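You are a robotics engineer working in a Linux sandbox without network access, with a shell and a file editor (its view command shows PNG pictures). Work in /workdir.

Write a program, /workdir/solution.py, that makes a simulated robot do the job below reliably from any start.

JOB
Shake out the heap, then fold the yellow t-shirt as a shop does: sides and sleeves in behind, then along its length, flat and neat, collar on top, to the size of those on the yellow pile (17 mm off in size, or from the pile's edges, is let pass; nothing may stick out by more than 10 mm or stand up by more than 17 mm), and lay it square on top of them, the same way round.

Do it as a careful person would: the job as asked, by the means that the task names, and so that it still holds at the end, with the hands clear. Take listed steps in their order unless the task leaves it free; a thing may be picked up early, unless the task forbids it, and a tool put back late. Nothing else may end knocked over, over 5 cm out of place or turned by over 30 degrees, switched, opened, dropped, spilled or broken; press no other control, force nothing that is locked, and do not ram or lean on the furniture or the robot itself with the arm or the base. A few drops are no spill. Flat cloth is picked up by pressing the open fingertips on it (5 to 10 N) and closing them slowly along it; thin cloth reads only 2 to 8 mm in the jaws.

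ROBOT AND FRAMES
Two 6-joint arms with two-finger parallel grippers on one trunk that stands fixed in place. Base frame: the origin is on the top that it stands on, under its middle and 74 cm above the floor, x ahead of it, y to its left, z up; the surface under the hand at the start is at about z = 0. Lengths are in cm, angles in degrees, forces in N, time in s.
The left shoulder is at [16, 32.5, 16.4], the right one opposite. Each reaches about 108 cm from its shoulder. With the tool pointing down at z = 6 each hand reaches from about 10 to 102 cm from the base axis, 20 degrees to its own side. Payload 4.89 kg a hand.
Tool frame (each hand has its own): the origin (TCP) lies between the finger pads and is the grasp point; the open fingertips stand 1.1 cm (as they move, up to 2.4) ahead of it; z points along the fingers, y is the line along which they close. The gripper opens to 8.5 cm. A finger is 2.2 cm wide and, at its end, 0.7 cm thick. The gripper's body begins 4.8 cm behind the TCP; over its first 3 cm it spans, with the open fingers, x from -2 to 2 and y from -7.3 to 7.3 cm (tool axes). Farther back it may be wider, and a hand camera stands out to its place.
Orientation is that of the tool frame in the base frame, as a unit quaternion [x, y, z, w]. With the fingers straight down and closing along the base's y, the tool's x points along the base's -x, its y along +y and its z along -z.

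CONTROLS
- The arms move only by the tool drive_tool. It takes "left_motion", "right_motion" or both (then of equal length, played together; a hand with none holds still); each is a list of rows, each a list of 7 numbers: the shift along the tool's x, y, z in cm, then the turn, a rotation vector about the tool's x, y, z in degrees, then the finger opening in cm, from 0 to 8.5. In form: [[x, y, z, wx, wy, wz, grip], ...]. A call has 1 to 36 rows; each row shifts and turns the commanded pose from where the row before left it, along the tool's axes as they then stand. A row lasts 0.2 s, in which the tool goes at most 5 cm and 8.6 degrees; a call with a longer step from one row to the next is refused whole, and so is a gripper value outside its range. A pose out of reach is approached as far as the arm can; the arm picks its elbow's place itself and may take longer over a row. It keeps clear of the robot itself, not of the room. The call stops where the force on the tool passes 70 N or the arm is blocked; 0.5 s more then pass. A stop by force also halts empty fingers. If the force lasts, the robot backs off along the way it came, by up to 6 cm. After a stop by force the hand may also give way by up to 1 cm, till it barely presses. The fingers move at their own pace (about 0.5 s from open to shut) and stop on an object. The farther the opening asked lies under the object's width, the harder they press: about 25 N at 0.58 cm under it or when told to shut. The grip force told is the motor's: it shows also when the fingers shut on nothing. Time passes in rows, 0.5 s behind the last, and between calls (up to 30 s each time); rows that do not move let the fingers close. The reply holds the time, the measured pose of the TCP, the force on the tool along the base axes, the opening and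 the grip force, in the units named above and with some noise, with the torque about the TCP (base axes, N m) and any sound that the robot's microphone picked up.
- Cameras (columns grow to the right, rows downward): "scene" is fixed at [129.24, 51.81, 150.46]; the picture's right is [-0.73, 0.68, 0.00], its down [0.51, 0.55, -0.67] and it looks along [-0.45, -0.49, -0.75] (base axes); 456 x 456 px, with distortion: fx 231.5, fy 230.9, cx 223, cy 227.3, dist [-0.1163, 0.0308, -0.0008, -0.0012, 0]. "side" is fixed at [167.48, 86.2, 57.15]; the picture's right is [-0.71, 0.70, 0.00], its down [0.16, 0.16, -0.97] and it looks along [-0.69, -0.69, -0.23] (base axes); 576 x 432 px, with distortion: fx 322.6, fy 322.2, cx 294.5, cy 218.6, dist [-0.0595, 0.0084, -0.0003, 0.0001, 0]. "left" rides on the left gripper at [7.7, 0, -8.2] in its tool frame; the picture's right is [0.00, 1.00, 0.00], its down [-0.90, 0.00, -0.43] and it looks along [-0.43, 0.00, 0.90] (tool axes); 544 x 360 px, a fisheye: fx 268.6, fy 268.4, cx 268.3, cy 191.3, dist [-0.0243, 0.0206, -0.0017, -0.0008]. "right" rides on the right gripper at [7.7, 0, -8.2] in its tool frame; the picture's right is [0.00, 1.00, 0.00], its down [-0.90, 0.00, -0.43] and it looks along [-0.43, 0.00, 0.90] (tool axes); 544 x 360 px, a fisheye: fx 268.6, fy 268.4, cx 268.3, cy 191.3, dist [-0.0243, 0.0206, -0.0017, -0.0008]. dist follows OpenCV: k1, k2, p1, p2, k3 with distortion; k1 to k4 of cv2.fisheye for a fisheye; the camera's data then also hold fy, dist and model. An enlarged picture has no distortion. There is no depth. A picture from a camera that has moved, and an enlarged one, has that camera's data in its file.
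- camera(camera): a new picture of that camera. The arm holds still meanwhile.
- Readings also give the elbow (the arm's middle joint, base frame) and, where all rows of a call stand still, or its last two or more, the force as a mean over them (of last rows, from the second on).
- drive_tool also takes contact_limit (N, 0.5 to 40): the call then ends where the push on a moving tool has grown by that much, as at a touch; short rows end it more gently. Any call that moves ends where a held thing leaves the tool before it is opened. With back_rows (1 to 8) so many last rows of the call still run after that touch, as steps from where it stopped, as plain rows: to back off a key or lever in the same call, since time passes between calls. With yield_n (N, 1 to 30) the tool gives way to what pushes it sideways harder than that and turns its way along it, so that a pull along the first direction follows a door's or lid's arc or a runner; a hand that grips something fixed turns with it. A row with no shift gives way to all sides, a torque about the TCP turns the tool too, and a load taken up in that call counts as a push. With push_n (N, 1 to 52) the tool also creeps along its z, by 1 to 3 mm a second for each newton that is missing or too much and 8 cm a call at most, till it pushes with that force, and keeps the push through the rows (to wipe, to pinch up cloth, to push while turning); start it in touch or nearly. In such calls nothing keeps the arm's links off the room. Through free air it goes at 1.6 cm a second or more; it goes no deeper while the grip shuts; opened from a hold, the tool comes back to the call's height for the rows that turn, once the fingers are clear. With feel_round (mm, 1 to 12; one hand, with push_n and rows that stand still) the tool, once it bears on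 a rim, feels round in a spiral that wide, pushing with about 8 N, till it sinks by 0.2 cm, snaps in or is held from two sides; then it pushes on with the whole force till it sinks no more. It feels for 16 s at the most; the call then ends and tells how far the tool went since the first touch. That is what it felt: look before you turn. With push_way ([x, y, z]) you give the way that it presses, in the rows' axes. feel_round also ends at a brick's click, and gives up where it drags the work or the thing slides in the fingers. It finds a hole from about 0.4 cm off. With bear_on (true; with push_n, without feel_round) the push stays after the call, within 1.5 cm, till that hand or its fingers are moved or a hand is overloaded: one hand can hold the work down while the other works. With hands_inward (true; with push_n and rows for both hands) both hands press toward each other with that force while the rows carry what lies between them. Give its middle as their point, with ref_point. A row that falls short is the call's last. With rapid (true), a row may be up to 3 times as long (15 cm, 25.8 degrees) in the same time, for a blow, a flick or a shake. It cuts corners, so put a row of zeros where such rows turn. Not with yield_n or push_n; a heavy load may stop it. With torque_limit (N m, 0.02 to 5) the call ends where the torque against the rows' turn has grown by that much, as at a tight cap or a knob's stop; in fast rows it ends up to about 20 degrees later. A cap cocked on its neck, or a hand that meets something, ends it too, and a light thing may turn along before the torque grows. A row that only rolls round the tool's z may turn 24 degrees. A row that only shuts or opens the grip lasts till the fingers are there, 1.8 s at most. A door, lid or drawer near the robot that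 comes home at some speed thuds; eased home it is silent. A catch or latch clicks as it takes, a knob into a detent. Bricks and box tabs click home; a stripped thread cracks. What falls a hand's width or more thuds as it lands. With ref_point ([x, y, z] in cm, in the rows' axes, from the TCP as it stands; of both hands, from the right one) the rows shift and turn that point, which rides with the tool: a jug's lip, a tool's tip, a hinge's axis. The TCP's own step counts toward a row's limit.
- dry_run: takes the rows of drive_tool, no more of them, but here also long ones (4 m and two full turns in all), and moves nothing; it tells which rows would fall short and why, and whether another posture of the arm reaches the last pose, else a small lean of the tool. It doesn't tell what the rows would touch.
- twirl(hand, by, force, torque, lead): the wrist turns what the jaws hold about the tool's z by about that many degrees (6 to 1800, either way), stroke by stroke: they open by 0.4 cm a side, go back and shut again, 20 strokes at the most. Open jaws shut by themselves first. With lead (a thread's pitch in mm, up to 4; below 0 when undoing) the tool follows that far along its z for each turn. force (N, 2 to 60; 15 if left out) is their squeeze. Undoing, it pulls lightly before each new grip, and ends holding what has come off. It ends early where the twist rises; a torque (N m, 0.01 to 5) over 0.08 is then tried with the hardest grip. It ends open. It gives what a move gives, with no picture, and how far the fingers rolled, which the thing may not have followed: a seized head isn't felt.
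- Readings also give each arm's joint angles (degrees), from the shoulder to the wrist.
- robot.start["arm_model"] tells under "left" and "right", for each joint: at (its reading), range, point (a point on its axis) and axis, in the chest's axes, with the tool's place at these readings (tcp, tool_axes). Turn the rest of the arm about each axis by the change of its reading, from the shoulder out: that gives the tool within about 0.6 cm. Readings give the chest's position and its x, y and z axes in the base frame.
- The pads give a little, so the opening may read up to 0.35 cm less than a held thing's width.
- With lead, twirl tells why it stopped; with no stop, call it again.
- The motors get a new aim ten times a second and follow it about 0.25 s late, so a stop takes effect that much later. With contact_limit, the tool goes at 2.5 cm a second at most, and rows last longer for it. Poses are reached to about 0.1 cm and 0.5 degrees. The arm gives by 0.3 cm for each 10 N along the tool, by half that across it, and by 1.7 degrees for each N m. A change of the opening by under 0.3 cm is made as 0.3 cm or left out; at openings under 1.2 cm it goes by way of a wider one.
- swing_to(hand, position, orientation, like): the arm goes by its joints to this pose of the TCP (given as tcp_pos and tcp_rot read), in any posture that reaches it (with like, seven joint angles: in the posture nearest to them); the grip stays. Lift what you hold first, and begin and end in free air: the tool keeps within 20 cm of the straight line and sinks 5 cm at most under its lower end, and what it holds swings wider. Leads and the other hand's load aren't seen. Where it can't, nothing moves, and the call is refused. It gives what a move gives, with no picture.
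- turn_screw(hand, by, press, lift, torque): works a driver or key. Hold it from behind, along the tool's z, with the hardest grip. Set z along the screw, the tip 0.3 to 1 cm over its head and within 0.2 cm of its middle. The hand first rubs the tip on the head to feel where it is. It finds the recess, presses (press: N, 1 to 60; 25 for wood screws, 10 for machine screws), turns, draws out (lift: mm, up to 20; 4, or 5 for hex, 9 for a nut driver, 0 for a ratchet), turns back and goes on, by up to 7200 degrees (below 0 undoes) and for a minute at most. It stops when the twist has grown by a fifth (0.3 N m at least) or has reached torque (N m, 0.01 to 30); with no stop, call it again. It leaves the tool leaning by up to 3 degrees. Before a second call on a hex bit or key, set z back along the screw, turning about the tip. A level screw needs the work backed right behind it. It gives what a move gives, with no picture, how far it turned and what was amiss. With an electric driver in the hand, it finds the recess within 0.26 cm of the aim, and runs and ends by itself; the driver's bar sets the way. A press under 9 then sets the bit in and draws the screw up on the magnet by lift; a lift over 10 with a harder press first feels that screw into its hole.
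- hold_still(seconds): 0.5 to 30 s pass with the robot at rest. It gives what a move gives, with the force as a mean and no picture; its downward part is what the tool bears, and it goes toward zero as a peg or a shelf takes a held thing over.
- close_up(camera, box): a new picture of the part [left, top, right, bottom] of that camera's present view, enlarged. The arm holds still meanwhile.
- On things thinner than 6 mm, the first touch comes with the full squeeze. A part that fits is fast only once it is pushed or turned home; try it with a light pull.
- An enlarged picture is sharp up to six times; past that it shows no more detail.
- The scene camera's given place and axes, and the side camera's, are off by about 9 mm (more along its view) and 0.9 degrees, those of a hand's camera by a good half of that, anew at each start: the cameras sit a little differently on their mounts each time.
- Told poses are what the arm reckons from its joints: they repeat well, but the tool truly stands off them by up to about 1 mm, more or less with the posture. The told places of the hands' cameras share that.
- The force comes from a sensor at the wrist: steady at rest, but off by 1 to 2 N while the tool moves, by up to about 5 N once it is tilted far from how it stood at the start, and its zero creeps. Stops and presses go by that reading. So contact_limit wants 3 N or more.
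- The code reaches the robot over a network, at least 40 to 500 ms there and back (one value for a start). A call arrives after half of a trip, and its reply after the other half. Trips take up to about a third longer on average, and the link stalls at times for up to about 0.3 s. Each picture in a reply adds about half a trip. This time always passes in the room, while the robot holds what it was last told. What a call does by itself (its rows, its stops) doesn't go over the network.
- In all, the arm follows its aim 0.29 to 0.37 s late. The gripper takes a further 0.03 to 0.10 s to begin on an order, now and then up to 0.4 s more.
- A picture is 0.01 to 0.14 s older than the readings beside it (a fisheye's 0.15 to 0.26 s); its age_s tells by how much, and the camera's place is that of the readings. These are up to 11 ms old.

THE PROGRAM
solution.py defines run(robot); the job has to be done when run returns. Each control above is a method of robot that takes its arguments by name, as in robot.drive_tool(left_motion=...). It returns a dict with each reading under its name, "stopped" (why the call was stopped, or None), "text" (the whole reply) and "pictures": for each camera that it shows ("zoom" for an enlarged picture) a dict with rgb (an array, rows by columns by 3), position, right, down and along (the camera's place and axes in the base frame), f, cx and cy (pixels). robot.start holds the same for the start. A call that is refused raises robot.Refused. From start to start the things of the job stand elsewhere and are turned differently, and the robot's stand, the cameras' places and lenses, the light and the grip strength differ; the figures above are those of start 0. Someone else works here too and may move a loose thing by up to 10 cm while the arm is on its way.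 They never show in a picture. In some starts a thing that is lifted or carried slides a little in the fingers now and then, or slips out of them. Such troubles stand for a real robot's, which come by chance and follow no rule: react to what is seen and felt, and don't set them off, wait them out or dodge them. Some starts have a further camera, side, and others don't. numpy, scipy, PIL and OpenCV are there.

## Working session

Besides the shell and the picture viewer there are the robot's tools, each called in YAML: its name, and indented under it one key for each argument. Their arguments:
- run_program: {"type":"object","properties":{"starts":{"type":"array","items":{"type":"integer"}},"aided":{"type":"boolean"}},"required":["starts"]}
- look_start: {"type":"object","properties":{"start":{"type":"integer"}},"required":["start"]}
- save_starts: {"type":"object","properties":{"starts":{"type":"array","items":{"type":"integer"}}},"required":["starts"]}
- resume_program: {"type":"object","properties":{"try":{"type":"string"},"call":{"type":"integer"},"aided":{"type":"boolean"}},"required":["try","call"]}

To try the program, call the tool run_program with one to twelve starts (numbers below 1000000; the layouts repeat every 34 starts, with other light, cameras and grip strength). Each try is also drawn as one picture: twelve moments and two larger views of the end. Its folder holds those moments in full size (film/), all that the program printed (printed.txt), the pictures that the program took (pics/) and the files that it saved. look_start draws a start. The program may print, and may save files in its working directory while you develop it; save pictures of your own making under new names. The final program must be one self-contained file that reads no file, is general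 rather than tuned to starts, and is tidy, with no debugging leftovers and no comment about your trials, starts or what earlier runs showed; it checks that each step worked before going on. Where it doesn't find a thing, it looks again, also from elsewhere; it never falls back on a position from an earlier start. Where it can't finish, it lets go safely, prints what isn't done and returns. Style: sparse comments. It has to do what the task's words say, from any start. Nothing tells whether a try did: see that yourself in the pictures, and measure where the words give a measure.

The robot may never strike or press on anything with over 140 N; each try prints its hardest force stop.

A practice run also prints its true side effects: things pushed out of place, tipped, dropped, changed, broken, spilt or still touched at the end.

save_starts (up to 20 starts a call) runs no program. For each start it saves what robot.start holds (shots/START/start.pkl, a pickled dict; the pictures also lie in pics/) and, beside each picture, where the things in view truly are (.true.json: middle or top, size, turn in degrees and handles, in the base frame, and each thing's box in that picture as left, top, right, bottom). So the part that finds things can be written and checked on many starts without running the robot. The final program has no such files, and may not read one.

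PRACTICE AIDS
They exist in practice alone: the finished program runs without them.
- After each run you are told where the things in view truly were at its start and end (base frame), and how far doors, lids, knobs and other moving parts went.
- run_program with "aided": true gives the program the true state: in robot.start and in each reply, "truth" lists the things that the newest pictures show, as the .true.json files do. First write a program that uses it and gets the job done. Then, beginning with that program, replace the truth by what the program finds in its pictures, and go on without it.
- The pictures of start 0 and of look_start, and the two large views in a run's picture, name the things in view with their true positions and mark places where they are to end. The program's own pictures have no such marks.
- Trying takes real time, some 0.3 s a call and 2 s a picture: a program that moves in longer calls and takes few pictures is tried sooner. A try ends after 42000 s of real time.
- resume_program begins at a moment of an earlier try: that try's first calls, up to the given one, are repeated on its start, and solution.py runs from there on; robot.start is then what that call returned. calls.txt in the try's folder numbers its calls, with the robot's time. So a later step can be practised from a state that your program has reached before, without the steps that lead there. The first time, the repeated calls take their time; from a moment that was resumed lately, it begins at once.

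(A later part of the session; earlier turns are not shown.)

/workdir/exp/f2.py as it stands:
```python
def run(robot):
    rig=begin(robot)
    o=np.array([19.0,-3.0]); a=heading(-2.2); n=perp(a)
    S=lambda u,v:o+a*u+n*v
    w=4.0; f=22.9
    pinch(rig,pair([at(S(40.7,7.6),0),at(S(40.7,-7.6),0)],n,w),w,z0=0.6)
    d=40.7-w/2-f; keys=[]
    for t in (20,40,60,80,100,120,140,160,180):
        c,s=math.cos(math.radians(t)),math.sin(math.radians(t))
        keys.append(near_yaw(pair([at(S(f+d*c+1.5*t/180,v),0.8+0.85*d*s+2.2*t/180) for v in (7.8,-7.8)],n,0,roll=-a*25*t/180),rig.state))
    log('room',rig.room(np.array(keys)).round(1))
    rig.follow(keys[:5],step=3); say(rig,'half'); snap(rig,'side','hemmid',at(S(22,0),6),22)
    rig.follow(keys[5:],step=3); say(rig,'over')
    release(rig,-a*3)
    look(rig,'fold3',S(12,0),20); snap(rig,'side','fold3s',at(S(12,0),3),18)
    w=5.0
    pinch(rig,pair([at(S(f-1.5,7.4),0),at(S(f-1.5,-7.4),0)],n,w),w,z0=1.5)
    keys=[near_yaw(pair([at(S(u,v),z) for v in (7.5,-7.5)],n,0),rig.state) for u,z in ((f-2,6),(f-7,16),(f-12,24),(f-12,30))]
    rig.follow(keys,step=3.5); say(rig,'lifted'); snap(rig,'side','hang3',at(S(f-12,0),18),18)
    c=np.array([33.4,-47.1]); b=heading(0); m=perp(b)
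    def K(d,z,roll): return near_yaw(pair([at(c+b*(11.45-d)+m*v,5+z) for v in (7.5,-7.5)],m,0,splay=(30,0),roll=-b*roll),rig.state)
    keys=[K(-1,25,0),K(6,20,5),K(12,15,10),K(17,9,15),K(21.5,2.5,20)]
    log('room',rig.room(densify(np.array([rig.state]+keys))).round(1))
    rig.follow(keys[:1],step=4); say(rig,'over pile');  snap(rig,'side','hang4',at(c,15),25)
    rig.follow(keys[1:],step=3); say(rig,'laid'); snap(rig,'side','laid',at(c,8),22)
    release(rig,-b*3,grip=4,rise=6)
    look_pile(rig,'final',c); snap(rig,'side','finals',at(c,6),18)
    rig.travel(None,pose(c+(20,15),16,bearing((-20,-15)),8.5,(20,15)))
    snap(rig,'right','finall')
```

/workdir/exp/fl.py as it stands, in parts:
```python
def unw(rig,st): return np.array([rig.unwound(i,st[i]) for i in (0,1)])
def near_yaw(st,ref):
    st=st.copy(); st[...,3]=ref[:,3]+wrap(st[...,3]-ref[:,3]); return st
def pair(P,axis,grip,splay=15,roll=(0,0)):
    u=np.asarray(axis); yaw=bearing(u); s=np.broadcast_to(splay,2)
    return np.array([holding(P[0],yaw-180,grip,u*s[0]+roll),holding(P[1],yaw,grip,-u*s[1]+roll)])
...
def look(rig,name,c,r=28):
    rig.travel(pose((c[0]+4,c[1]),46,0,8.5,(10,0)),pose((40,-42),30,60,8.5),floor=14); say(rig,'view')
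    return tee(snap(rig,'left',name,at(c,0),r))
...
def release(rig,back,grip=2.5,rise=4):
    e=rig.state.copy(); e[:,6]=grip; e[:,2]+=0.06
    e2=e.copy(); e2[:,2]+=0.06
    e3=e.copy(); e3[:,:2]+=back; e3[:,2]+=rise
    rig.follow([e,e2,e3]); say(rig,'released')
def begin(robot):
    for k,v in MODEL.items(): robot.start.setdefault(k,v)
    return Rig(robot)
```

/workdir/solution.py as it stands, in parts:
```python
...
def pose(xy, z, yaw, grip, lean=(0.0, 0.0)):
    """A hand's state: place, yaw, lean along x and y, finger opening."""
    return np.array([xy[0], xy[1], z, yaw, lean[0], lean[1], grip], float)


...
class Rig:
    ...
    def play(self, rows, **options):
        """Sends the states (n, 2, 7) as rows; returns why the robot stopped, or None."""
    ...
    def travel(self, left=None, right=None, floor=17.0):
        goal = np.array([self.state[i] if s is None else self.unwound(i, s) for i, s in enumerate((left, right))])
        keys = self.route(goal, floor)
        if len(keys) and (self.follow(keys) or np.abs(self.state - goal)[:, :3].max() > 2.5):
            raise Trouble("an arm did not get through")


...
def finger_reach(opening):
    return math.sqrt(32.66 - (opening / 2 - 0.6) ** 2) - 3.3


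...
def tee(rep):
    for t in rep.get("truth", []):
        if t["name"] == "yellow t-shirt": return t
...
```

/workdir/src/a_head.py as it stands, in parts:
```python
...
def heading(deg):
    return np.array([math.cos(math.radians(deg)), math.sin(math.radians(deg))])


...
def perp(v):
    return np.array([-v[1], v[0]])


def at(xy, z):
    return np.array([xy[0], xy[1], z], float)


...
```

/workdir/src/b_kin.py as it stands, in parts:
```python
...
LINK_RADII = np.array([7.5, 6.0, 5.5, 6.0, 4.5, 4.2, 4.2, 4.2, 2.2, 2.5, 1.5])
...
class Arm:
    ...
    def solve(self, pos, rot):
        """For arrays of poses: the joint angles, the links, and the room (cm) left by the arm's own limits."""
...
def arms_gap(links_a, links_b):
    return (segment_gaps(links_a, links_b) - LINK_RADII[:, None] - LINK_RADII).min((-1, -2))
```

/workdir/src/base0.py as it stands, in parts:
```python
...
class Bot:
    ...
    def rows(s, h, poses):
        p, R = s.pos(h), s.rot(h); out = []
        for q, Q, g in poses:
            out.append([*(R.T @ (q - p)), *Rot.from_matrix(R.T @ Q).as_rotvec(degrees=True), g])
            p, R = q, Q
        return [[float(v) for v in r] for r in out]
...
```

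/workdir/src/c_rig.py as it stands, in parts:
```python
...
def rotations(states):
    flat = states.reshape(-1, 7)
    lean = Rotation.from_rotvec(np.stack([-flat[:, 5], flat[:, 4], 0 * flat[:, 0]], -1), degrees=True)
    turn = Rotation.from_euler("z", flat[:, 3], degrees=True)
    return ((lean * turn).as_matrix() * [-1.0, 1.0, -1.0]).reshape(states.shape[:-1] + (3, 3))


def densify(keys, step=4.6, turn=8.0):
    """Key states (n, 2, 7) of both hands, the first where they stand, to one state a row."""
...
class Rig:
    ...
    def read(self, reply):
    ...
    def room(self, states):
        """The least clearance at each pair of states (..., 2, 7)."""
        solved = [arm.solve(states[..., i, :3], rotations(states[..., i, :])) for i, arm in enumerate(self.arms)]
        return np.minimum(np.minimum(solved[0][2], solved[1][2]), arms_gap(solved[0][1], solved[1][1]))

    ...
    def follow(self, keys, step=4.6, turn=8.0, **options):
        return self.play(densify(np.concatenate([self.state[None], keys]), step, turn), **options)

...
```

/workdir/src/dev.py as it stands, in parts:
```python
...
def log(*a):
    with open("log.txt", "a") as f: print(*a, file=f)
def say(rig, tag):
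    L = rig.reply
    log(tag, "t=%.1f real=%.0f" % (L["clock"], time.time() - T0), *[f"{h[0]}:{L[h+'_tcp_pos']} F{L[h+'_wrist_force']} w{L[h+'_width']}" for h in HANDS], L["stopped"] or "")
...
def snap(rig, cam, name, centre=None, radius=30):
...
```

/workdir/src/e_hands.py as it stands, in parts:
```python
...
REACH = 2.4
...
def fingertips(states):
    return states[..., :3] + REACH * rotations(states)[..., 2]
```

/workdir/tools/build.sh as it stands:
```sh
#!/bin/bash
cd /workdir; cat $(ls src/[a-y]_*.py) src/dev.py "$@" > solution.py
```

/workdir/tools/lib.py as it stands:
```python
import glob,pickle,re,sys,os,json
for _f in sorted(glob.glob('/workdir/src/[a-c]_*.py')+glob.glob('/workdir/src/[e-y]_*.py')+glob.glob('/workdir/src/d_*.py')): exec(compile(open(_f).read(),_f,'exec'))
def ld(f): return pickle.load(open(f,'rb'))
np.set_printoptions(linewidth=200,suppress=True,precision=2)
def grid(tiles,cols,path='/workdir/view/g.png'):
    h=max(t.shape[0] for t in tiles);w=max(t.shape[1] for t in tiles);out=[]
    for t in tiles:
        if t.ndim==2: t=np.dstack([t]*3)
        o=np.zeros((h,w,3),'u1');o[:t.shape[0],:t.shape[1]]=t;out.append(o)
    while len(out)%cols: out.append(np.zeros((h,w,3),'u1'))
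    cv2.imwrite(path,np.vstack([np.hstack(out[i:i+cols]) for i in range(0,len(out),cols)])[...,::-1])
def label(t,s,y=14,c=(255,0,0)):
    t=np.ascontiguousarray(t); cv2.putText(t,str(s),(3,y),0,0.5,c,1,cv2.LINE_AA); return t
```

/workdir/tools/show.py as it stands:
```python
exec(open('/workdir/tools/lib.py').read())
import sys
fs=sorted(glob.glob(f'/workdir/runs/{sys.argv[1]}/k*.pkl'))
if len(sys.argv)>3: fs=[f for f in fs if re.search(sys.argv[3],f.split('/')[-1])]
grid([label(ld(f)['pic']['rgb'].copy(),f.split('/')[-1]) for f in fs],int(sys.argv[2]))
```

```bash
cd /workdir; sed -i 's/roll=-a\*25\*t/roll=-a*18*t/; s/splay=(30,0),roll=-b\*roll/splay=(30+roll,roll),roll=-b*roll/' exp/f2.py;  tools/build.sh exp/cam2.py exp/fl.py exp/f2.py; rm -f /tmp/fk/log.txt; python3 tools/fake.py 2;  grep -A1 room /tmp/fk/log.txt | cut -c1-200
```

```text
== start 2
room [13.2 13.1 12.9 12.6 12.3 12.   8.9  5.8  3.5]
half t=9.6 real=0 l:[39.89, 4.62, 17.53] F[0.0, 0.0, 0.0] w0.4 r:[39.24, -12.2, 17.53] F[0.0, 0.0, 0.0] w0.4 
--
room [12.7 12.7 12.7 12.7 12.7 12.7 12.7 12.7 11.9  8.8  5.6  9.7 12.8  8.2
  2.8 -2.  -3.8 -1.4  3.1]
```

```bash
cd /workdir; cat >> exp/fl.py <<'E'
LEANS=np.array([(x,y) for x in range(-60,61,10) for y in range(-60,61,10) if math.hypot(x,y)<=61],float)
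def held_states(tips,yaw,leans):
    s=np.zeros((len(leans),7)); s[:,3]=yaw; s[:,4:6]=leans
    s[:,:3]=tips-REACH*rotations(s)[...,2]; return s
def relean(rig,keys,need=3.0):
    """keep fingertips and yaw, change leans as little as needed"""
    tips=fingertips(keys); layers=[]
    for k,key in enumerate(keys):
        o=[]
        for i in (0,1):
            S=held_states(tips[k,i],key[i,3],key[i,4:6]+LEANS); S[:,6]=key[i,6]
            j,l,r=rig.arms[i].solve(S[:,:3],rotations(S))
            r=np.minimum(r,(l[:,4:10,:,2].min(-1)-LINK_RADII[4:10]).min(-1)+2)
            c=np.linalg.norm(LEANS,axis=1)+20*np.maximum(0,need+1-r); b=np.argsort(c)[:20]; o.append((S[b],l[b],c[b]))
        g=arms_gap(o[0][1][:,None],o[1][1][None]); c=(o[0][2][:,None]+o[1][2][None]+20*np.maximum(0,need-g)).ravel()
        b=np.argsort(c)[:60]; layers.append((np.stack([o[0][0][b//20],o[1][0][b%20]],1),c[b]))
    tot=layers[0][1]; back=[]
    for (A,_),(B,c) in zip(layers,layers[1:]):
        t=tot[:,None]+0.03*((A[:,None,:,4:6]-B[None,:,:,4:6])**2).sum((-1,-2)); back.append(t.argmin(0)); tot=t.min(0)+c
    idx=[tot.argmin()]
    for b in back[::-1]: idx.append(b[idx[-1]])
    return np.array([l[0][k] for l,k in zip(layers,idx[::-1])])
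E
python3 - <<'E'
s=open('/workdir/exp/f2.py').read()
s=s.replace("splay=(30+roll,roll),roll=-b*roll","splay=(25,10),roll=-b*roll")
s=s.replace("    log('room',rig.room(densify(np.array([rig.state]+keys)","    keys=list(relean(rig,np.array(keys))); log(np.array(keys).round(0))\n    log('room',rig.room(densify(np.array([rig.state]+keys)")
open('/workdir/exp/f2.py','w').write(s)
E
tools/build.sh exp/cam2.py exp/fl.py exp/f2.py; rm -f /tmp/fk/log.txt; time python3 tools/fake.py 2;  grep -B16 -A1 'room \[12.7' /tmp/fk/log.txt | cut -c1-200
```

```text
== start 2
lifted t=26.9 real=0 l:[30.2, 4.7, 32.32] F[0.0, 0.0, 0.0] w0.4 r:[29.58, -11.53, 32.32] F[0.0, 0.0, 0.0] w0.4 
    hang3 [[26.9, -10.5, 0.1], [34.1, -9.6, 0.1], [39.7, -19.9, 0.1], [29.3, -2.4, 0.1]] [43.2, -12.3, 0.5] 0.2 11.1
[[[ 45. -39.  32. -90. -10.  25.   0.]
  [ 46. -55.  32.  90.   0. -10.   0.]]

 [[ 39. -39.  27. -90.  -5.  25.   0.]
  [ 39. -55.  27.  90.  -5. -10.   0.]]

 [[ 32. -38.  22. -90. -10.  35.   0.]
  [ 32. -55.  22.  90. -10. -10.   0.]]

 [[ 28. -38.  16. -90.  -5.  45.   0.]
  [ 27. -56.  15.  90. -35. -40.   0.]]

 [[ 23. -38.   9. -90. -10.  45.   0.]
  [ 22. -56.   9.  90. -30. -40.   0.]]]
room [12.7 12.7 12.7 12.8 12.6 12.5 12.4 12.2 11.9  8.8  5.5  7.5  9.4  7.6
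  3.   0.3 -1.8 -2.1 -0.6  1.7  2.3  3.2]
real	0m0.511s
user	0m0.646s
sys	0m0.056s
```

```bash
cd /workdir; sed -i 's/keys=list(relean(rig,np.array(keys))); log(np.array(keys).round(0))/keys=list(relean(rig,np.concatenate([keys[:1],densify(np.array(keys),3.2)]))); log(np.array(keys).round(0).reshape(-1,14))/' exp/f2.py; tools/build.sh exp/cam2.py exp/fl.py exp/f2.py; rm -f /tmp/fk/log.txt; time python3 tools/fake.py 2;  grep -B14 -A1 'room \[12.7' /tmp/fk/log.txt | cut -c1-200
```

```text
== start 2
    hang3 [[26.9, -10.5, 0.1], [34.1, -9.6, 0.1], [39.7, -19.9, 0.1], [29.3, -2.4, 0.1]] [43.2, -12.3, 0.5] 0.2 11.1
[[ 46. -39.  32. -90.   0.  25.   0.  46. -55.  32.  90.   0. -10.   0.]
 [ 43. -39.  31. -90.  -2.  25.   0.  43. -55.  31.  90.  -2. -10.   0.]
 [ 41. -39.  29. -90.  -3.  25.   0.  41. -55.  29.  90.  -3. -10.   0.]
 [ 39. -39.  27. -90.  -5.  25.   0.  39. -55.  27.  90.  -5. -10.   0.]
 [ 37. -39.  25. -90.  -7.  25.   0.  37. -55.  26.  90.  -7. -10.   0.]
 [ 35. -39.  24. -90.  -8.  25.   0.  35. -55.  24.  90.  -8. -10.   0.]
 [ 33. -39.  22. -90.   0.  25.   0.  32. -55.  22.  90. -10. -10.   0.]
 [ 32. -39.  20. -90.   8.  25.   0.  31. -55.  20.  90. -12. -10.   0.]
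 [ 30. -39.  18. -90.   7.  25.   0.  29. -55.  18.  90.  -3. -10.   0.]
 [ 28. -38.  16. -90.  -5.  45.   0.  27. -56.  15.  90. -35. -40.   0.]
 [ 26. -38.  14. -90.  -7.  45.   0.  25. -56.  13.  90. -37. -40.   0.]
 [ 25. -38.  11. -90.  -8.  45.   0.  24. -56.  11.  90. -28. -30.   0.]
 [ 23. -38.   9. -90. -10.  55.   0.  23. -56.   9.  90. -20. -30.   0.]]
room [12.7 12.7 12.8 12.8 12.8 12.6 12.8 12.8 10.1  6.8  3.4  5.5  7.5  9.4
  8.7  5.4  5.5  5.   4.1  3.3  2.3  1.3 -0.7 -2.1 -2.6 -1.8 -0.2  1.7
real	0m0.566s
user	0m0.684s
sys	0m0.084s
```

```bash
cd /workdir; python3 - <<'E'
s=open('/workdir/exp/f2.py').read()
i=s.index("    c=np.array([33.4,-47.1])")
s=s[:i]+'''    c=np.array([42.,-5.]); b=heading(0); m=perp(b)
    def K(d,z,roll): return near_yaw(pair([at(c+b*(11.45-d)+m*v,z) for v in (7.5,-7.5)],m,0,roll=-b*roll),rig.state)
    keys=[K(-1,25,0),K(6,20,5),K(12,15,10),K(17,9,15),K(21.5,2.0,20)]
    log('room',rig.room(densify(np.array([rig.state]+keys))).round(1))
    rig.follow(keys[:1],step=4); say(rig,'over pile');  snap(rig,'side','hang4',at(c+b*11,15),18)
    rig.follow(keys[1:],step=3); say(rig,'laid'); snap(rig,'side','laid',at(c,4),18)
    release(rig,-b*3,grip=4,rise=6)
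    look(rig,'final',c,20); snap(rig,'side','finals',at(c,2),16)
'''
open('/workdir/exp/f2.py','w').write(s)
E
tools/build.sh exp/cam2.py exp/fl.py exp/f2.py; rm -f /tmp/fk/log.txt; python3 tools/fake.py 2;  grep -A1 'room' /tmp/fk/log.txt | cut -c1-200
```

```text
== start 2
room [13.2 13.1 12.9 12.6 12.3 12.   8.9  5.8  3.5]
half t=9.6 real=0 l:[39.89, 4.62, 17.53] F[0.0, 0.0, 0.0] w0.4 r:[39.24, -12.2, 17.53] F[0.0, 0.0, 0.0] w0.4 
--
room [12.7 12.7 12.7 12.7 12.7 12.7 12.7 12.7 12.5 12.2 11.8  9.6  6.4  3.7]
over pile t=29.0 real=0 l:[54.45, 3.12, 27.32] F[0.0, 0.0, 0.0] w0.4 r:[54.45, -13.12, 27.32] F[0.0, 0.0, 0.0] w0.4 
```

resume_program:
  try: "008_start2"
  call: 43
  aided: true

```text
start 2: the program ran to its end; ended at 176 s after 23 calls; force stops 0; side effects: none; picture: runs/009_start2/film.png
truly, at the start (base frame, cm): yellow t-shirt middle [34.8, -10.1, 3.2], its own corners (two of the hem, then the upper outer ends) [[26.9, -10.5, 0.1], [34.1, -9.6, 0.1], [39.7, -19.9, 0.1], [29.3, -2.4, 0.1]], the middle of its top edge [43.2, -12.3, 0.5], 20% lying open; folded yellow t-shirt middle [33.4, -47.1, 3.9], turned -90.0 degrees; folded yellow t-shirt middle [33.6, -47.7, 1.8], turned -91.0 degrees; stock board middle [33.5, -47.4, 0.4], turned -90.0 degrees; fern print tea towel middle [51.4, 32.2, 2.9], its own corners [[40.6, 35.4, 0.1], [48.2, 25.8, 0.1], [54.9, 26.1, 0.1], [49.9, 41.2, 0.1]], 22% lying open
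truly, at the end (base frame, cm): yellow t-shirt middle [36.5, -4.9, 1.9], its own corners (two of the hem, then the upper outer ends) [[39.7, 4.7, 0.2], [37.1, -12.7, 0.2], [34.3, -8.5, 1.4], [37.7, -2.4, 2.3]], the middle of its top edge [49.0, -7.1, 0.2], 28% lying open; folded yellow t-shirt middle [33.4, -47.1, 3.9], turned -90.0 degrees; folded yellow t-shirt middle [33.6, -47.7, 1.8], turned -91.0 degrees; stock board middle [33.5, -47.4, 0.4], turned -90.0 degrees
```

```bash
cd /workdir; r=$(ls runs | tail -1); cut -c1-330 runs/$r/log.txt; python3 tools/show.py $r 3
```

```text
above t=118.6 real=802 l:[59.78, 3.78, 12.57] F[-0.4, 0.2, -0.3] w4.05 r:[59.33, -12.79, 12.53] F[-0.7, -0.2, -0.4] w4.05 
pinched t=129.1 real=1042 l:[60.06, 3.3, 2.98] F[-1.8, -0.1, 7.2] w0.21 r:[59.4, -12.44, 3.0] F[-2.3, 2.0, 7.1] w0.8 
clock: 129.1
left_tcp_pos: [60.06, 3.3, 2.98]
left_tcp_rot: [0.714, 0.688, -0.092, 0.09]
left_wrist_force: [-1.8, -0.1, 7.2]
left_torque: [0.12, 0.03, 0.03]
left_width: 0.21
left_finger_force: 39.4
left_joint angles: [18.7, 32.8, 0.0, 99.8, 137.0, 75.8, -73.0]
left_elbow: [27.59, 34.0, 52.1]
right_t
room [13.2 13.1 12.9 12.6 12.3 12.   8.9  5.8  3.5]
half t=132.9 real=1129 l:[39.89, 4.82, 17.32] F[0.2, -0.5, 0.1] w0.21 r:[39.18, -12.06, 17.26] F[-0.4, 0.7, 0.1] w0.44 
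    hemmid [[40.0, 4.0, 16.8], [39.8, -10.5, 16.5], [35.2, -8.3, 3.1], [34.3, -0.4, 1.2]] [21.1, -2.8, 0.3] 0.33 17.8
over t=136.2 real=1214 l:[27.16, 5.03, 5.23] F[-0.2, -1.0, 1.6] w0.21 r:[26.53, -11.66, 5.24] F[0.2, -0.1, 0.8] w0.44 
released t=138.2 real=1254 l:[24.16, 5.19, 9.24] F[-0.4, -0.9, -0.1] w2.53 r:[23.53, -11.56, 9.38] F[-0.9, 0.0, 0.0] w2.53 
view t=142.1 real=1275 l:[35.09, -3.47, 45.96] F[-1.1, 0.0, -0.7] w8.51 r:[39.96, -42.13, 29.83] F[-0.7, -0.1, -0.4] w8.51 
    fold3 [[23.4, 4.1, 2.0], [23.3, -10.4, 4.3], [34.7, -8.1, 2.0], [34.3, -0.6, 1.0]] [21.2, -2.8, 0.3] 0.29 5.0
    fold3s [[23.4, 4.1, 2.0], [23.3, -10.4, 4.3], [34.7, -8.1, 2.0], [34.3, -0.6, 1.0]] [21.2, -2.8, 0.3] 0.29 5.0
above t=146.4 real=1288 l:[40.72, 4.13, 13.55] F[0.0, 0.3, -0.3] w5.0 r:[40.12, -11.79, 13.53] F[-0.3, 0.1, -0.2] w5.0 
pinched t=158.1 real=1623 l:[40.7, 3.73, 3.35] F[0.1, 0.0, 7.1] w0.65 r:[40.2, -11.49, 3.36] F[0.5, 1.7, 5.8] w0.72 
clock: 158.1
left_tcp_pos: [40.7, 3.73, 3.35]
left_tcp_rot: [0.715, 0.687, -0.094, 0.093]
left_wrist_force: [0.1, 0.0, 7.1]
left_torque: [0.04, -0.01, 0.03]
left_width: 0.65
left_finger_force: 21.6
left_joint angles: [26.0, 16.6, 0.0, 127.0, 149.9, 76.2, -65.5]
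left_elbow: [16.61, 36.02, 57.09]
righ
lifted t=161.3 real=1707 l:[30.21, 4.58, 32.15] F[-0.7, -0.6, -1.2] w0.61 r:[29.65, -11.47, 32.2] F[0.3, 2.3, -1.4] w0.72 
    hang3 [[25.9, 6.1, 14.4], [24.4, -10.6, 14.4], [28.7, -7.5, 24.8], [29.6, -1.0, 22.4]] [30.3, -5.1, 9.0] 0.1 32.1
room [12.6 12.6 12.6 12.7 12.7 12.7 12.7 12.7 12.5 12.2 11.8  9.6  6.4  3.7]
over pile t=164.1 real=1766 l:[54.54, 3.13, 27.37] F[-0.1, -2.0, -1.1] w0.61 r:[54.51, -13.02, 27.24] F[-0.6, 2.3, -0.1] w0.72 
    hang4 [[50.2, 4.6, 9.6], [49.0, -12.2, 9.4], [53.3, -9.0, 19.8], [53.9, -2.5, 17.4]] [53.9, -6.4, 4.1] 0.1 27.1
laid t=168.5 real=1898 l:[31.07, 3.1, 4.25] F[0.3, -2.2, 2.5] w0.51 r:[31.06, -13.05, 4.3] F[-0.1, 1.4, 1.6] w0.68 
    laid [[39.7, 4.7, 0.2], [37.1, -12.7, 0.2], [34.1, -8.5, 1.0], [37.5, -2.3, 2.3]] [48.6, -7.4, 0.2] 0.27 5.2
released t=171.0 real=1966 l:[28.09, 3.15, 10.25] F[-1.2, -0.8, 0.2] w4.05 r:[27.96, -13.13, 10.32] F[-0.6, -0.1, 0.5] w4.01 
view t=174.8 real=1980 l:[45.97, -5.17, 45.96] F[-1.0, 0.1, -0.1] w8.51 r:[39.99, -42.03, 30.1] F[0.1, 0.7, 0.3] w8.51 
    final [[39.7, 4.7, 0.2], [37.1, -12.7, 0.2], [34.3, -8.5, 1.4], [37.7, -2.4, 2.3]] [49.0, -7.1, 0.2] 0.28 5.5
    finals [[39.7, 4.7, 0.2], [37.1, -12.7, 0.2], [34.3, -8.5, 1.4], [37.7, -2.4, 2.3]] [49.0, -7.1, 0.2] 0.28 5.5
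```

View /workdir/view/g.png

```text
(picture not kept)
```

```bash
cd /workdir; cat >> exp/fl.py <<'E'
def pinch2(rig,st,w,z0=0.0,push=7):
    up=st.copy(); up[:,2]=10+z0; up[:,6]=w
    rig.travel(*up,floor=10); say(rig,'above')
    up=unw(rig,up); up[:,2]=finger_reach(w)+0.8+z0
    rig.follow([up])
    s=rig.state.copy(); s[:,2]-=0.02
    rig.play(np.array([s,s,s,s]),push_n=push); say(rig,'touch')
    s=rig.state.copy(); rows=[]
    for k,g in enumerate(np.r_[np.linspace(w,0,5)[1:],0]):
        r=s.copy(); r[:,6]=g; r[:,2]+=finger_reach(g)-finger_reach(w)+0.04*(k+1); rows.append(r)
    rig.play(np.array(rows)); say(rig,'pinched')
def stereo(rig,name,c,r=20,z=38):
    for k,d in enumerate((-5,5)):
        rig.travel(pose((c[0]+2,c[1]+d),z,0,8.5,(10,0)),pose((40,-42),30,60,8.5),floor=14)
        t=tee(snap(rig,'left',name+'_%d'%k,at(c,1),r))
    say(rig,'view'); return t
E
cat > exp/f3.py <<'E'
def side_fold(rig,pts,o,a,sign,f,w,roll_end,tag,zend,gap):
    n=perp(a)*sign
    axis=a*np.sign((pts[0]-pts[1])@a)
    pinch2(rig,pair([at(p,0) for p in pts],axis,w,splay=10),w)
    snap(rig,'left',tag+'pl'); snap(rig,'right',tag+'pr')
    d=np.array([(p-o)@n-f-w/2 for p in pts]); base=np.array([p-n*((p-o)@n-f) for p in pts])
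    keys=[]
    for t in (25,50,75,100,125,150,180):
        c,s=math.cos(math.radians(t)),math.sin(math.radians(t))
        P=[at(base[i]+n*(d[i]*c+0.3*t/180),0.5+0.9*d[i]*s+(zend-0.5)*t/180) for i in (0,1)]
        keys.append(near_yaw(pair(P,axis,0,splay=10,roll=-n*roll_end*t/180),rig.state))
    log('room',rig.room(np.array(keys)).round(1))
    rig.follow(keys,step=3.5); say(rig,'over'); snap(rig,'left',tag+'l'); snap(rig,'right',tag+'r')
    e=keys[-1].copy(); e[:,6]=gap; e[:,2]+=0.1
    e2=e.copy(); e2[:,:2]-=n*0.1
    e3=e.copy(); e3[:,:2]-=n*3.5
    e4=e3.copy(); e4[:,:2]-=n*1; e4[:,2]+=4
    rig.follow([e,e2,e3,e4],step=[3,3,1.2,4.6]); say(rig,'released')
def sides(rig):
    o=np.array([19.15,-3.05]); a=heading(-2)
    S=lambda u,v:o+a*u+perp(a)*v
    side_fold(rig,[np.array([30.6,19.2]),np.array([58.7,10.9])],o,a,1,9.0,2.5,35,'L',1.2,1.4)
    side_fold(rig,[np.array([59.0,-19.9]),np.array([28.7,-26.6])],o,a,-1,9.0,2.5,55,'R',1.6,1.4)
    stereo(rig,'fold2',S(20,0),26,44)
    snap(rig,'side','fold2s',at(S(20,0),3),24)
def zfold(rig):
    o=np.array([19.0,-3.0]); a=heading(-2.2); n=perp(a)
    S=lambda u,v:o+a*u+n*v
    w=3.5; V=(7.7,-7.7)
    pinch2(rig,pair([at(S(2.6,v),0) for v in V],n,w),w,z0=0.4)
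    snap(rig,'left','pl'); snap(rig,'right','pr')
    K=lambda u,z,roll=0:near_yaw(pair([at(S(u,v),z) for v in V],n,0,roll=a*roll),rig.state)
    rig.follow([K(5,5),K(14,19),K(24,32),K(32,41)],step=4); say(rig,'lifted'); snap(rig,'side','hang',at(S(32,0),21),25); snap(rig,'left','hangl')
    # hem to touch at u=32; fold at u=14; collar to end at u=37
    rig.follow([K(32,38.5),K(27,35),K(21,29),K(15,21.5)],step=3); say(rig,'hem down'); snap(rig,'side','hemdown',at(S(24,0),10),22)
    rig.follow([K(20,19,5),K(26,14.5,15),K(31,8.5,25),K(34.5,1.8,35)],step=3); say(rig,'over'); snap(rig,'side','over',at(S(26,0),3),18)
    e=rig.state.copy(); e[:,6]=1.6; e[:,2]+=0.1
    e2=e.copy(); e2[:,:2]+=a*0.1
    e3=e.copy(); e3[:,:2]+=a*3.5
    e4=e3.copy(); e4[:,:2]+=a*1; e4[:,2]+=4
    rig.follow([e,e2,e3,e4],step=[3,3,1.2,4.6]); say(rig,'released')
    stereo(rig,'final',S(26,0),18); snap(rig,'side','finals',at(S(26,0),2),16)
def run(robot):
    rig=begin(robot)
    if robot.start['clock']<100: sides(rig)
    else: zfold(rig)
E
tools/build.sh exp/cam2.py exp/fl.py exp/f3.py; rm -f /tmp/fk/log.txt; python3 tools/fake.py 2;  grep 'room' /tmp/fk/log.txt | cut -c1-200; sed -i 's/<100: sides/<-100: sides/' solution.py;  python3 tools/fake.py 2; tools/build.sh exp/cam2.py exp/fl.py exp/f3.py
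```

```text
== start 2
room [ 9.8 12.  10.8  9.2  5.5  3.7  4.7]
room [ 6.3 11.1 10.2  7.9  4.5  3.9  3.1]
== start 2
```

resume_program:
  try: "008_start2"
  call: 43
  aided: true

```text
start 2: the program ran to its end; ended at 153 s after 19 calls; force stops 0; side effects: none; picture: runs/010_start2/film.png
truly, at the start (base frame, cm): yellow t-shirt middle [34.8, -10.1, 3.2], its own corners (two of the hem, then the upper outer ends) [[26.9, -10.5, 0.1], [34.1, -9.6, 0.1], [39.7, -19.9, 0.1], [29.3, -2.4, 0.1]], the middle of its top edge [43.2, -12.3, 0.5], 20% lying open; folded yellow t-shirt middle [33.4, -47.1, 3.9], turned -90.0 degrees; folded yellow t-shirt middle [33.6, -47.7, 1.8], turned -91.0 degrees; stock board middle [33.5, -47.4, 0.4], turned -90.0 degrees; fern print tea towel middle [51.4, 32.2, 2.9], its own corners [[40.6, 35.4, 0.1], [48.2, 25.8, 0.1], [54.9, 26.1, 0.1], [49.9, 41.2, 0.1]], 22% lying open
truly, at the end (base frame, cm): yellow t-shirt middle [44.5, -3.2, 1.5], its own corners (two of the hem, then the upper outer ends) [[54.2, 3.5, 0.7], [53.9, -10.2, 0.8], [47.3, -10.3, 1.2], [45.5, -0.2, 1.1]], the middle of its top edge [55.3, -4.2, 0.2], 30% lying open; folded yellow t-shirt middle [33.4, -47.1, 3.9], turned -90.0 degrees; folded yellow t-shirt middle [33.6, -47.7, 1.8], turned -91.0 degrees; stock board middle [33.5, -47.4, 0.4], turned -90.0 degrees
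```

resume_program:
  try: "007_start2"
  call: 22
  aided: true

```text
start 2: the program ran to its end; ended at 111 s after 25 calls; force stops 0; side effects: none; picture: runs/011_start2/film.png
truly, at the start (base frame, cm): yellow t-shirt middle [34.8, -10.1, 3.2], its own corners (two of the hem, then the upper outer ends) [[26.9, -10.5, 0.1], [34.1, -9.6, 0.1], [39.7, -19.9, 0.1], [29.3, -2.4, 0.1]], the middle of its top edge [43.2, -12.3, 0.5], 20% lying open; folded yellow t-shirt middle [33.4, -47.1, 3.9], turned -90.0 degrees; folded yellow t-shirt middle [33.6, -47.7, 1.8], turned -91.0 degrees; stock board middle [33.5, -47.4, 0.4], turned -90.0 degrees; fern print tea towel middle [51.4, 32.2, 2.9], its own corners [[40.6, 35.4, 0.1], [48.2, 25.8, 0.1], [54.9, 26.1, 0.1], [49.9, 41.2, 0.1]], 22% lying open
truly, at the end (base frame, cm): yellow t-shirt middle [39.4, -5.0, 0.6], its own corners (two of the hem, then the upper outer ends) [[60.2, 0.0, 2.1], [59.7, -8.9, 1.9], [29.4, -25.7, 0.7], [28.8, -5.5, 1.4]], the middle of its top edge [20.1, -1.3, 0.2], 66% lying open; folded yellow t-shirt middle [33.4, -47.1, 3.9], turned -90.0 degrees; folded yellow t-shirt middle [33.6, -47.7, 1.8], turned -91.0 degrees; stock board middle [33.5, -47.4, 0.4], turned -90.0 degrees
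```

```bash
cd /workdir; for r in $(ls runs | tail -2); do ls -l --time-style=full-iso runs/$r/log.txt runs/$r/k001*; cut -c1-200 runs/$r/log.txt; done; python3 tools/show.py 010_start2 3
```

```text
-rw-r--r-- 1 agent agent 589810 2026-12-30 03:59:29.537840154 +0000 runs/010_start2/k001_pl.pkl
-rw-r--r-- 1 agent agent   1991 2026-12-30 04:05:12.325472734 +0000 runs/010_start2/log.txt
above t=118.6 real=31 l:[21.72, 5.29, 10.56] F[0.2, 0.6, -0.2] w3.51 r:[21.3, -11.35, 10.42] F[-0.1, 0.3, -0.6] w3.51 
touch t=122.9 real=133 l:[21.93, 4.99, 2.8] F[-1.1, 1.6, 6.7] w3.51 r:[21.2, -11.25, 2.99] F[-0.7, 0.3, 0.8] w3.55 
pinched t=130.1 real=307 l:[21.9, 4.97, 2.98] F[0.6, -0.6, 2.8] w0.29 r:[21.26, -11.25, 3.25] F[0.2, 0.7, -0.2] w0.29 
    pl [[59.9, 1.9, 3.2], [60.5, -10.3, 1.3], [32.6, -8.0, 3.2], [31.8, -0.7, 1.1]] [20.0, -2.8, 1.1] 0.55 4.0
    pr [[59.9, 1.9, 3.2], [60.5, -10.3, 1.3], [32.6, -8.0, 3.2], [31.8, -0.7, 1.1]] [20.0, -2.8, 1.1] 0.55 4.0
lifted t=135.3 real=409 l:[51.27, 4.31, 43.16] F[0.0, -0.3, 0.0] w0.29 r:[50.74, -12.45, 43.11] F[-0.7, 0.4, -0.6] w0.29 
    hang [[54.4, 2.5, 1.4], [54.5, -8.8, 0.9], [55.7, -12.8, 29.1], [55.4, 0.0, 29.3]] [49.9, -3.7, 41.4] 0.09 42.3
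    hangl [[54.5, 2.5, 1.4], [55.0, -9.1, 0.9], [55.4, -13.5, 29.2], [55.0, -0.1, 29.3]] [49.9, -3.7, 41.4] 0.09 42.3
hem down t=139.4 real=479 l:[34.41, 4.9, 23.83] F[0.0, -0.5, -0.2] w0.29 r:[33.66, -11.88, 23.8] F[-0.2, 1.1, -0.4] w0.29 
    hemdown [[53.1, 4.3, 3.2], [53.5, -10.3, 1.6], [38.3, -12.7, 9.8], [37.9, 0.7, 9.5]] [33.0, -3.1, 22.1] 0.3 23.0
over t=143.0 real=566 l:[55.07, 3.85, 3.66] F[-0.6, 0.4, -0.1] w0.29 r:[54.56, -12.59, 3.73] F[-0.3, 1.1, 0.6] w0.25 
    over [[54.4, 3.7, 0.2], [53.8, -10.2, 1.0], [47.5, -10.4, 1.1], [45.6, -0.2, 1.2]] [53.7, -4.2, 3.3] 0.28 4.2
released t=145.6 real=633 l:[59.6, 3.71, 7.78] F[0.2, 1.6, -2.0] w1.56 r:[59.06, -12.74, 7.86] F[0.3, 1.1, -0.7] w1.56 
    final_0 [[54.2, 3.5, 0.7], [53.9, -10.2, 0.8], [47.3, -10.3, 1.2], [45.5, -0.2, 1.1]] [55.3, -4.2, 0.2] 0.3 4.1
    final_1 [[54.2, 3.5, 0.7], [53.9, -10.2, 0.8], [47.3, -10.3, 1.2], [45.5, -0.2, 1.1]] [55.3, -4.2, 0.2] 0.3 4.1
view t=151.7 real=658 l:[46.98, 0.97, 37.96] F[-1.1, 0.5, -0.3] w8.47 r:[40.03, -41.93, 30.02] F[-0.7, 1.2, 0.9] w8.51 
    finals [[54.2, 3.5, 0.7], [53.9, -10.2, 0.8], [47.3, -10.3, 1.2], [45.5, -0.2, 1.1]] [55.3, -4.2, 0.2] 0.3 4.1
-rw-r--r-- 1 agent agent 590430 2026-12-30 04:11:36.280859250 +0000 runs/011_start2/k001_Lpl.pkl
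-rw-r--r-- 1 agent agent   2635 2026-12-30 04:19:56.138634816 +0000 runs/011_start2/log.txt
above t=61.9 real=25 l:[30.05, 19.38, 10.13] F[-0.4, -1.0, 0.8] w2.43 r:[59.15, 10.87, 9.88] F[-0.1, 0.6, -0.3] w2.53 
touch t=65.8 real=92 l:[30.29, 19.2, 2.69] F[-1.5, 0.2, 5.6] w2.43 r:[59.11, 10.98, 2.79] F[1.4, -1.2, 8.0] w2.56 
pinched t=73.5 real=273 l:[30.32, 19.19, 2.77] F[-0.5, 0.6, 2.0] w0.36 r:[59.06, 10.95, 2.82] F[1.5, 0.5, 4.3] w0.25 
    Lpl [[58.8, 11.0, 0.1], [59.8, -19.2, 0.4], [27.1, -27.2, 0.5], [29.8, 19.2, 1.1]] [20.0, -2.7, 0.2] 0.95 2.1
    Lpr [[58.8, 11.0, 0.1], [59.8, -19.2, 0.4], [27.1, -27.2, 0.5], [29.8, 19.2, 1.1]] [20.0, -2.7, 0.2] 0.95 2.1
room [ 9.8 12.  10.8  9.2  5.5  3.7  4.7]
over t=78.2 real=395 l:[29.27, -7.87, 2.99] F[-1.6, -1.7, -0.1] w0.36 r:[58.68, -1.56, 3.03] F[0.7, 1.2, 0.5] w0.25 
    Ll [[58.4, 0.1, 0.8], [59.7, -19.2, 0.3], [27.1, -27.2, 0.5], [28.8, -6.8, 1.5]] [19.9, -2.8, 0.3] 0.73 3.5
    Lr [[58.4, 0.1, 0.9], [59.7, -19.2, 0.3], [27.1, -27.2, 0.5], [28.8, -6.8, 1.5]] [19.9, -2.8, 0.3] 0.73 3.5
released t=81.4 real=459 l:[29.11, -12.33, 7.24] F[-1.2, -1.8, -0.6] w1.37 r:[58.54, -6.15, 7.2] F[-0.3, 1.3, -0.6] w1.44 
above t=87.3 real=473 l:[59.51, -19.96, 9.99] F[-0.4, 0.7, -0.2] w2.56 r:[28.25, -26.63, 10.1] F[-0.3, 0.1, 0.3] w2.32 
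touch t=90.5 real=510 l:[59.32, -19.96, 2.68] F[-0.5, 1.4, 8.6] w2.6 r:[28.39, -26.54, 5.2] F[-1.2, -0.3, 0.5] w2.32 
pinched t=93.2 real=560 l:[59.3, -19.91, 2.73] F[0.6, 1.1, 4.5] w0.29 r:[28.35, -26.51, 5.4] F[-1.0, 0.1, 0.2] w0.0 
    Rpl [[59.8, -2.3, 2.6], [59.3, -20.0, 0.3], [27.0, -27.2, 0.5], [28.9, -8.3, 1.1]] [19.9, -2.8, 0.3] 0.74 2.6
    Rpr [[59.8, -2.3, 2.6], [59.3, -20.0, 0.3], [27.0, -27.2, 0.5], [28.9, -8.3, 1.1]] [19.9, -2.8, 0.3] 0.74 2.6
room [ 6.3 11.1 10.2  7.9  4.5  3.9  3.1]
over t=98.7 real=691 l:[59.77, -6.71, 2.7] F[0.2, 1.3, 0.4] w0.25 r:[29.33, 2.17, 2.91] F[-0.4, -1.0, 2.1] w0.0 
    Rl [[59.8, -1.9, 1.8], [59.7, -8.7, 1.3], [30.0, -26.5, 0.6], [28.9, -8.3, 1.1]] [19.9, -2.8, 0.2] 0.64 2.5
    Rr [[59.8, -1.9, 1.8], [59.7, -8.7, 1.3], [30.0, -26.5, 0.6], [28.9, -8.3, 1.1]] [19.9, -2.8, 0.2] 0.64 2.5
released t=102.0 real=761 l:[60.0, -2.08, 7.02] F[0.6, 0.8, -1.1] w1.37 r:[29.58, 6.65, 7.08] F[-0.6, -0.7, 0.6] w1.41 
    fold2_0 [[60.2, 0.0, 2.1], [59.7, -8.9, 1.9], [29.4, -25.7, 0.7], [28.8, -5.5, 1.4]] [20.1, -1.3, 0.2] 0.66 2.6
    fold2_1 [[60.2, 0.0, 2.1], [59.7, -8.9, 1.9], [29.4, -25.7, 0.7], [28.8, -5.5, 1.4]] [20.1, -1.3, 0.2] 0.66 2.6
view t=110.2 real=788 l:[41.08, 1.26, 43.97] F[-0.3, -0.2, -0.5] w8.51 r:[39.96, -41.93, 30.01] F[0.1, 1.1, 0.7] w8.51 
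    fold2s [[60.2, 0.0, 2.1], [59.7, -8.9, 1.9], [29.4, -25.7, 0.7], [28.8, -5.5, 1.4]] [20.1, -1.3, 0.2] 0.66 2.6
```

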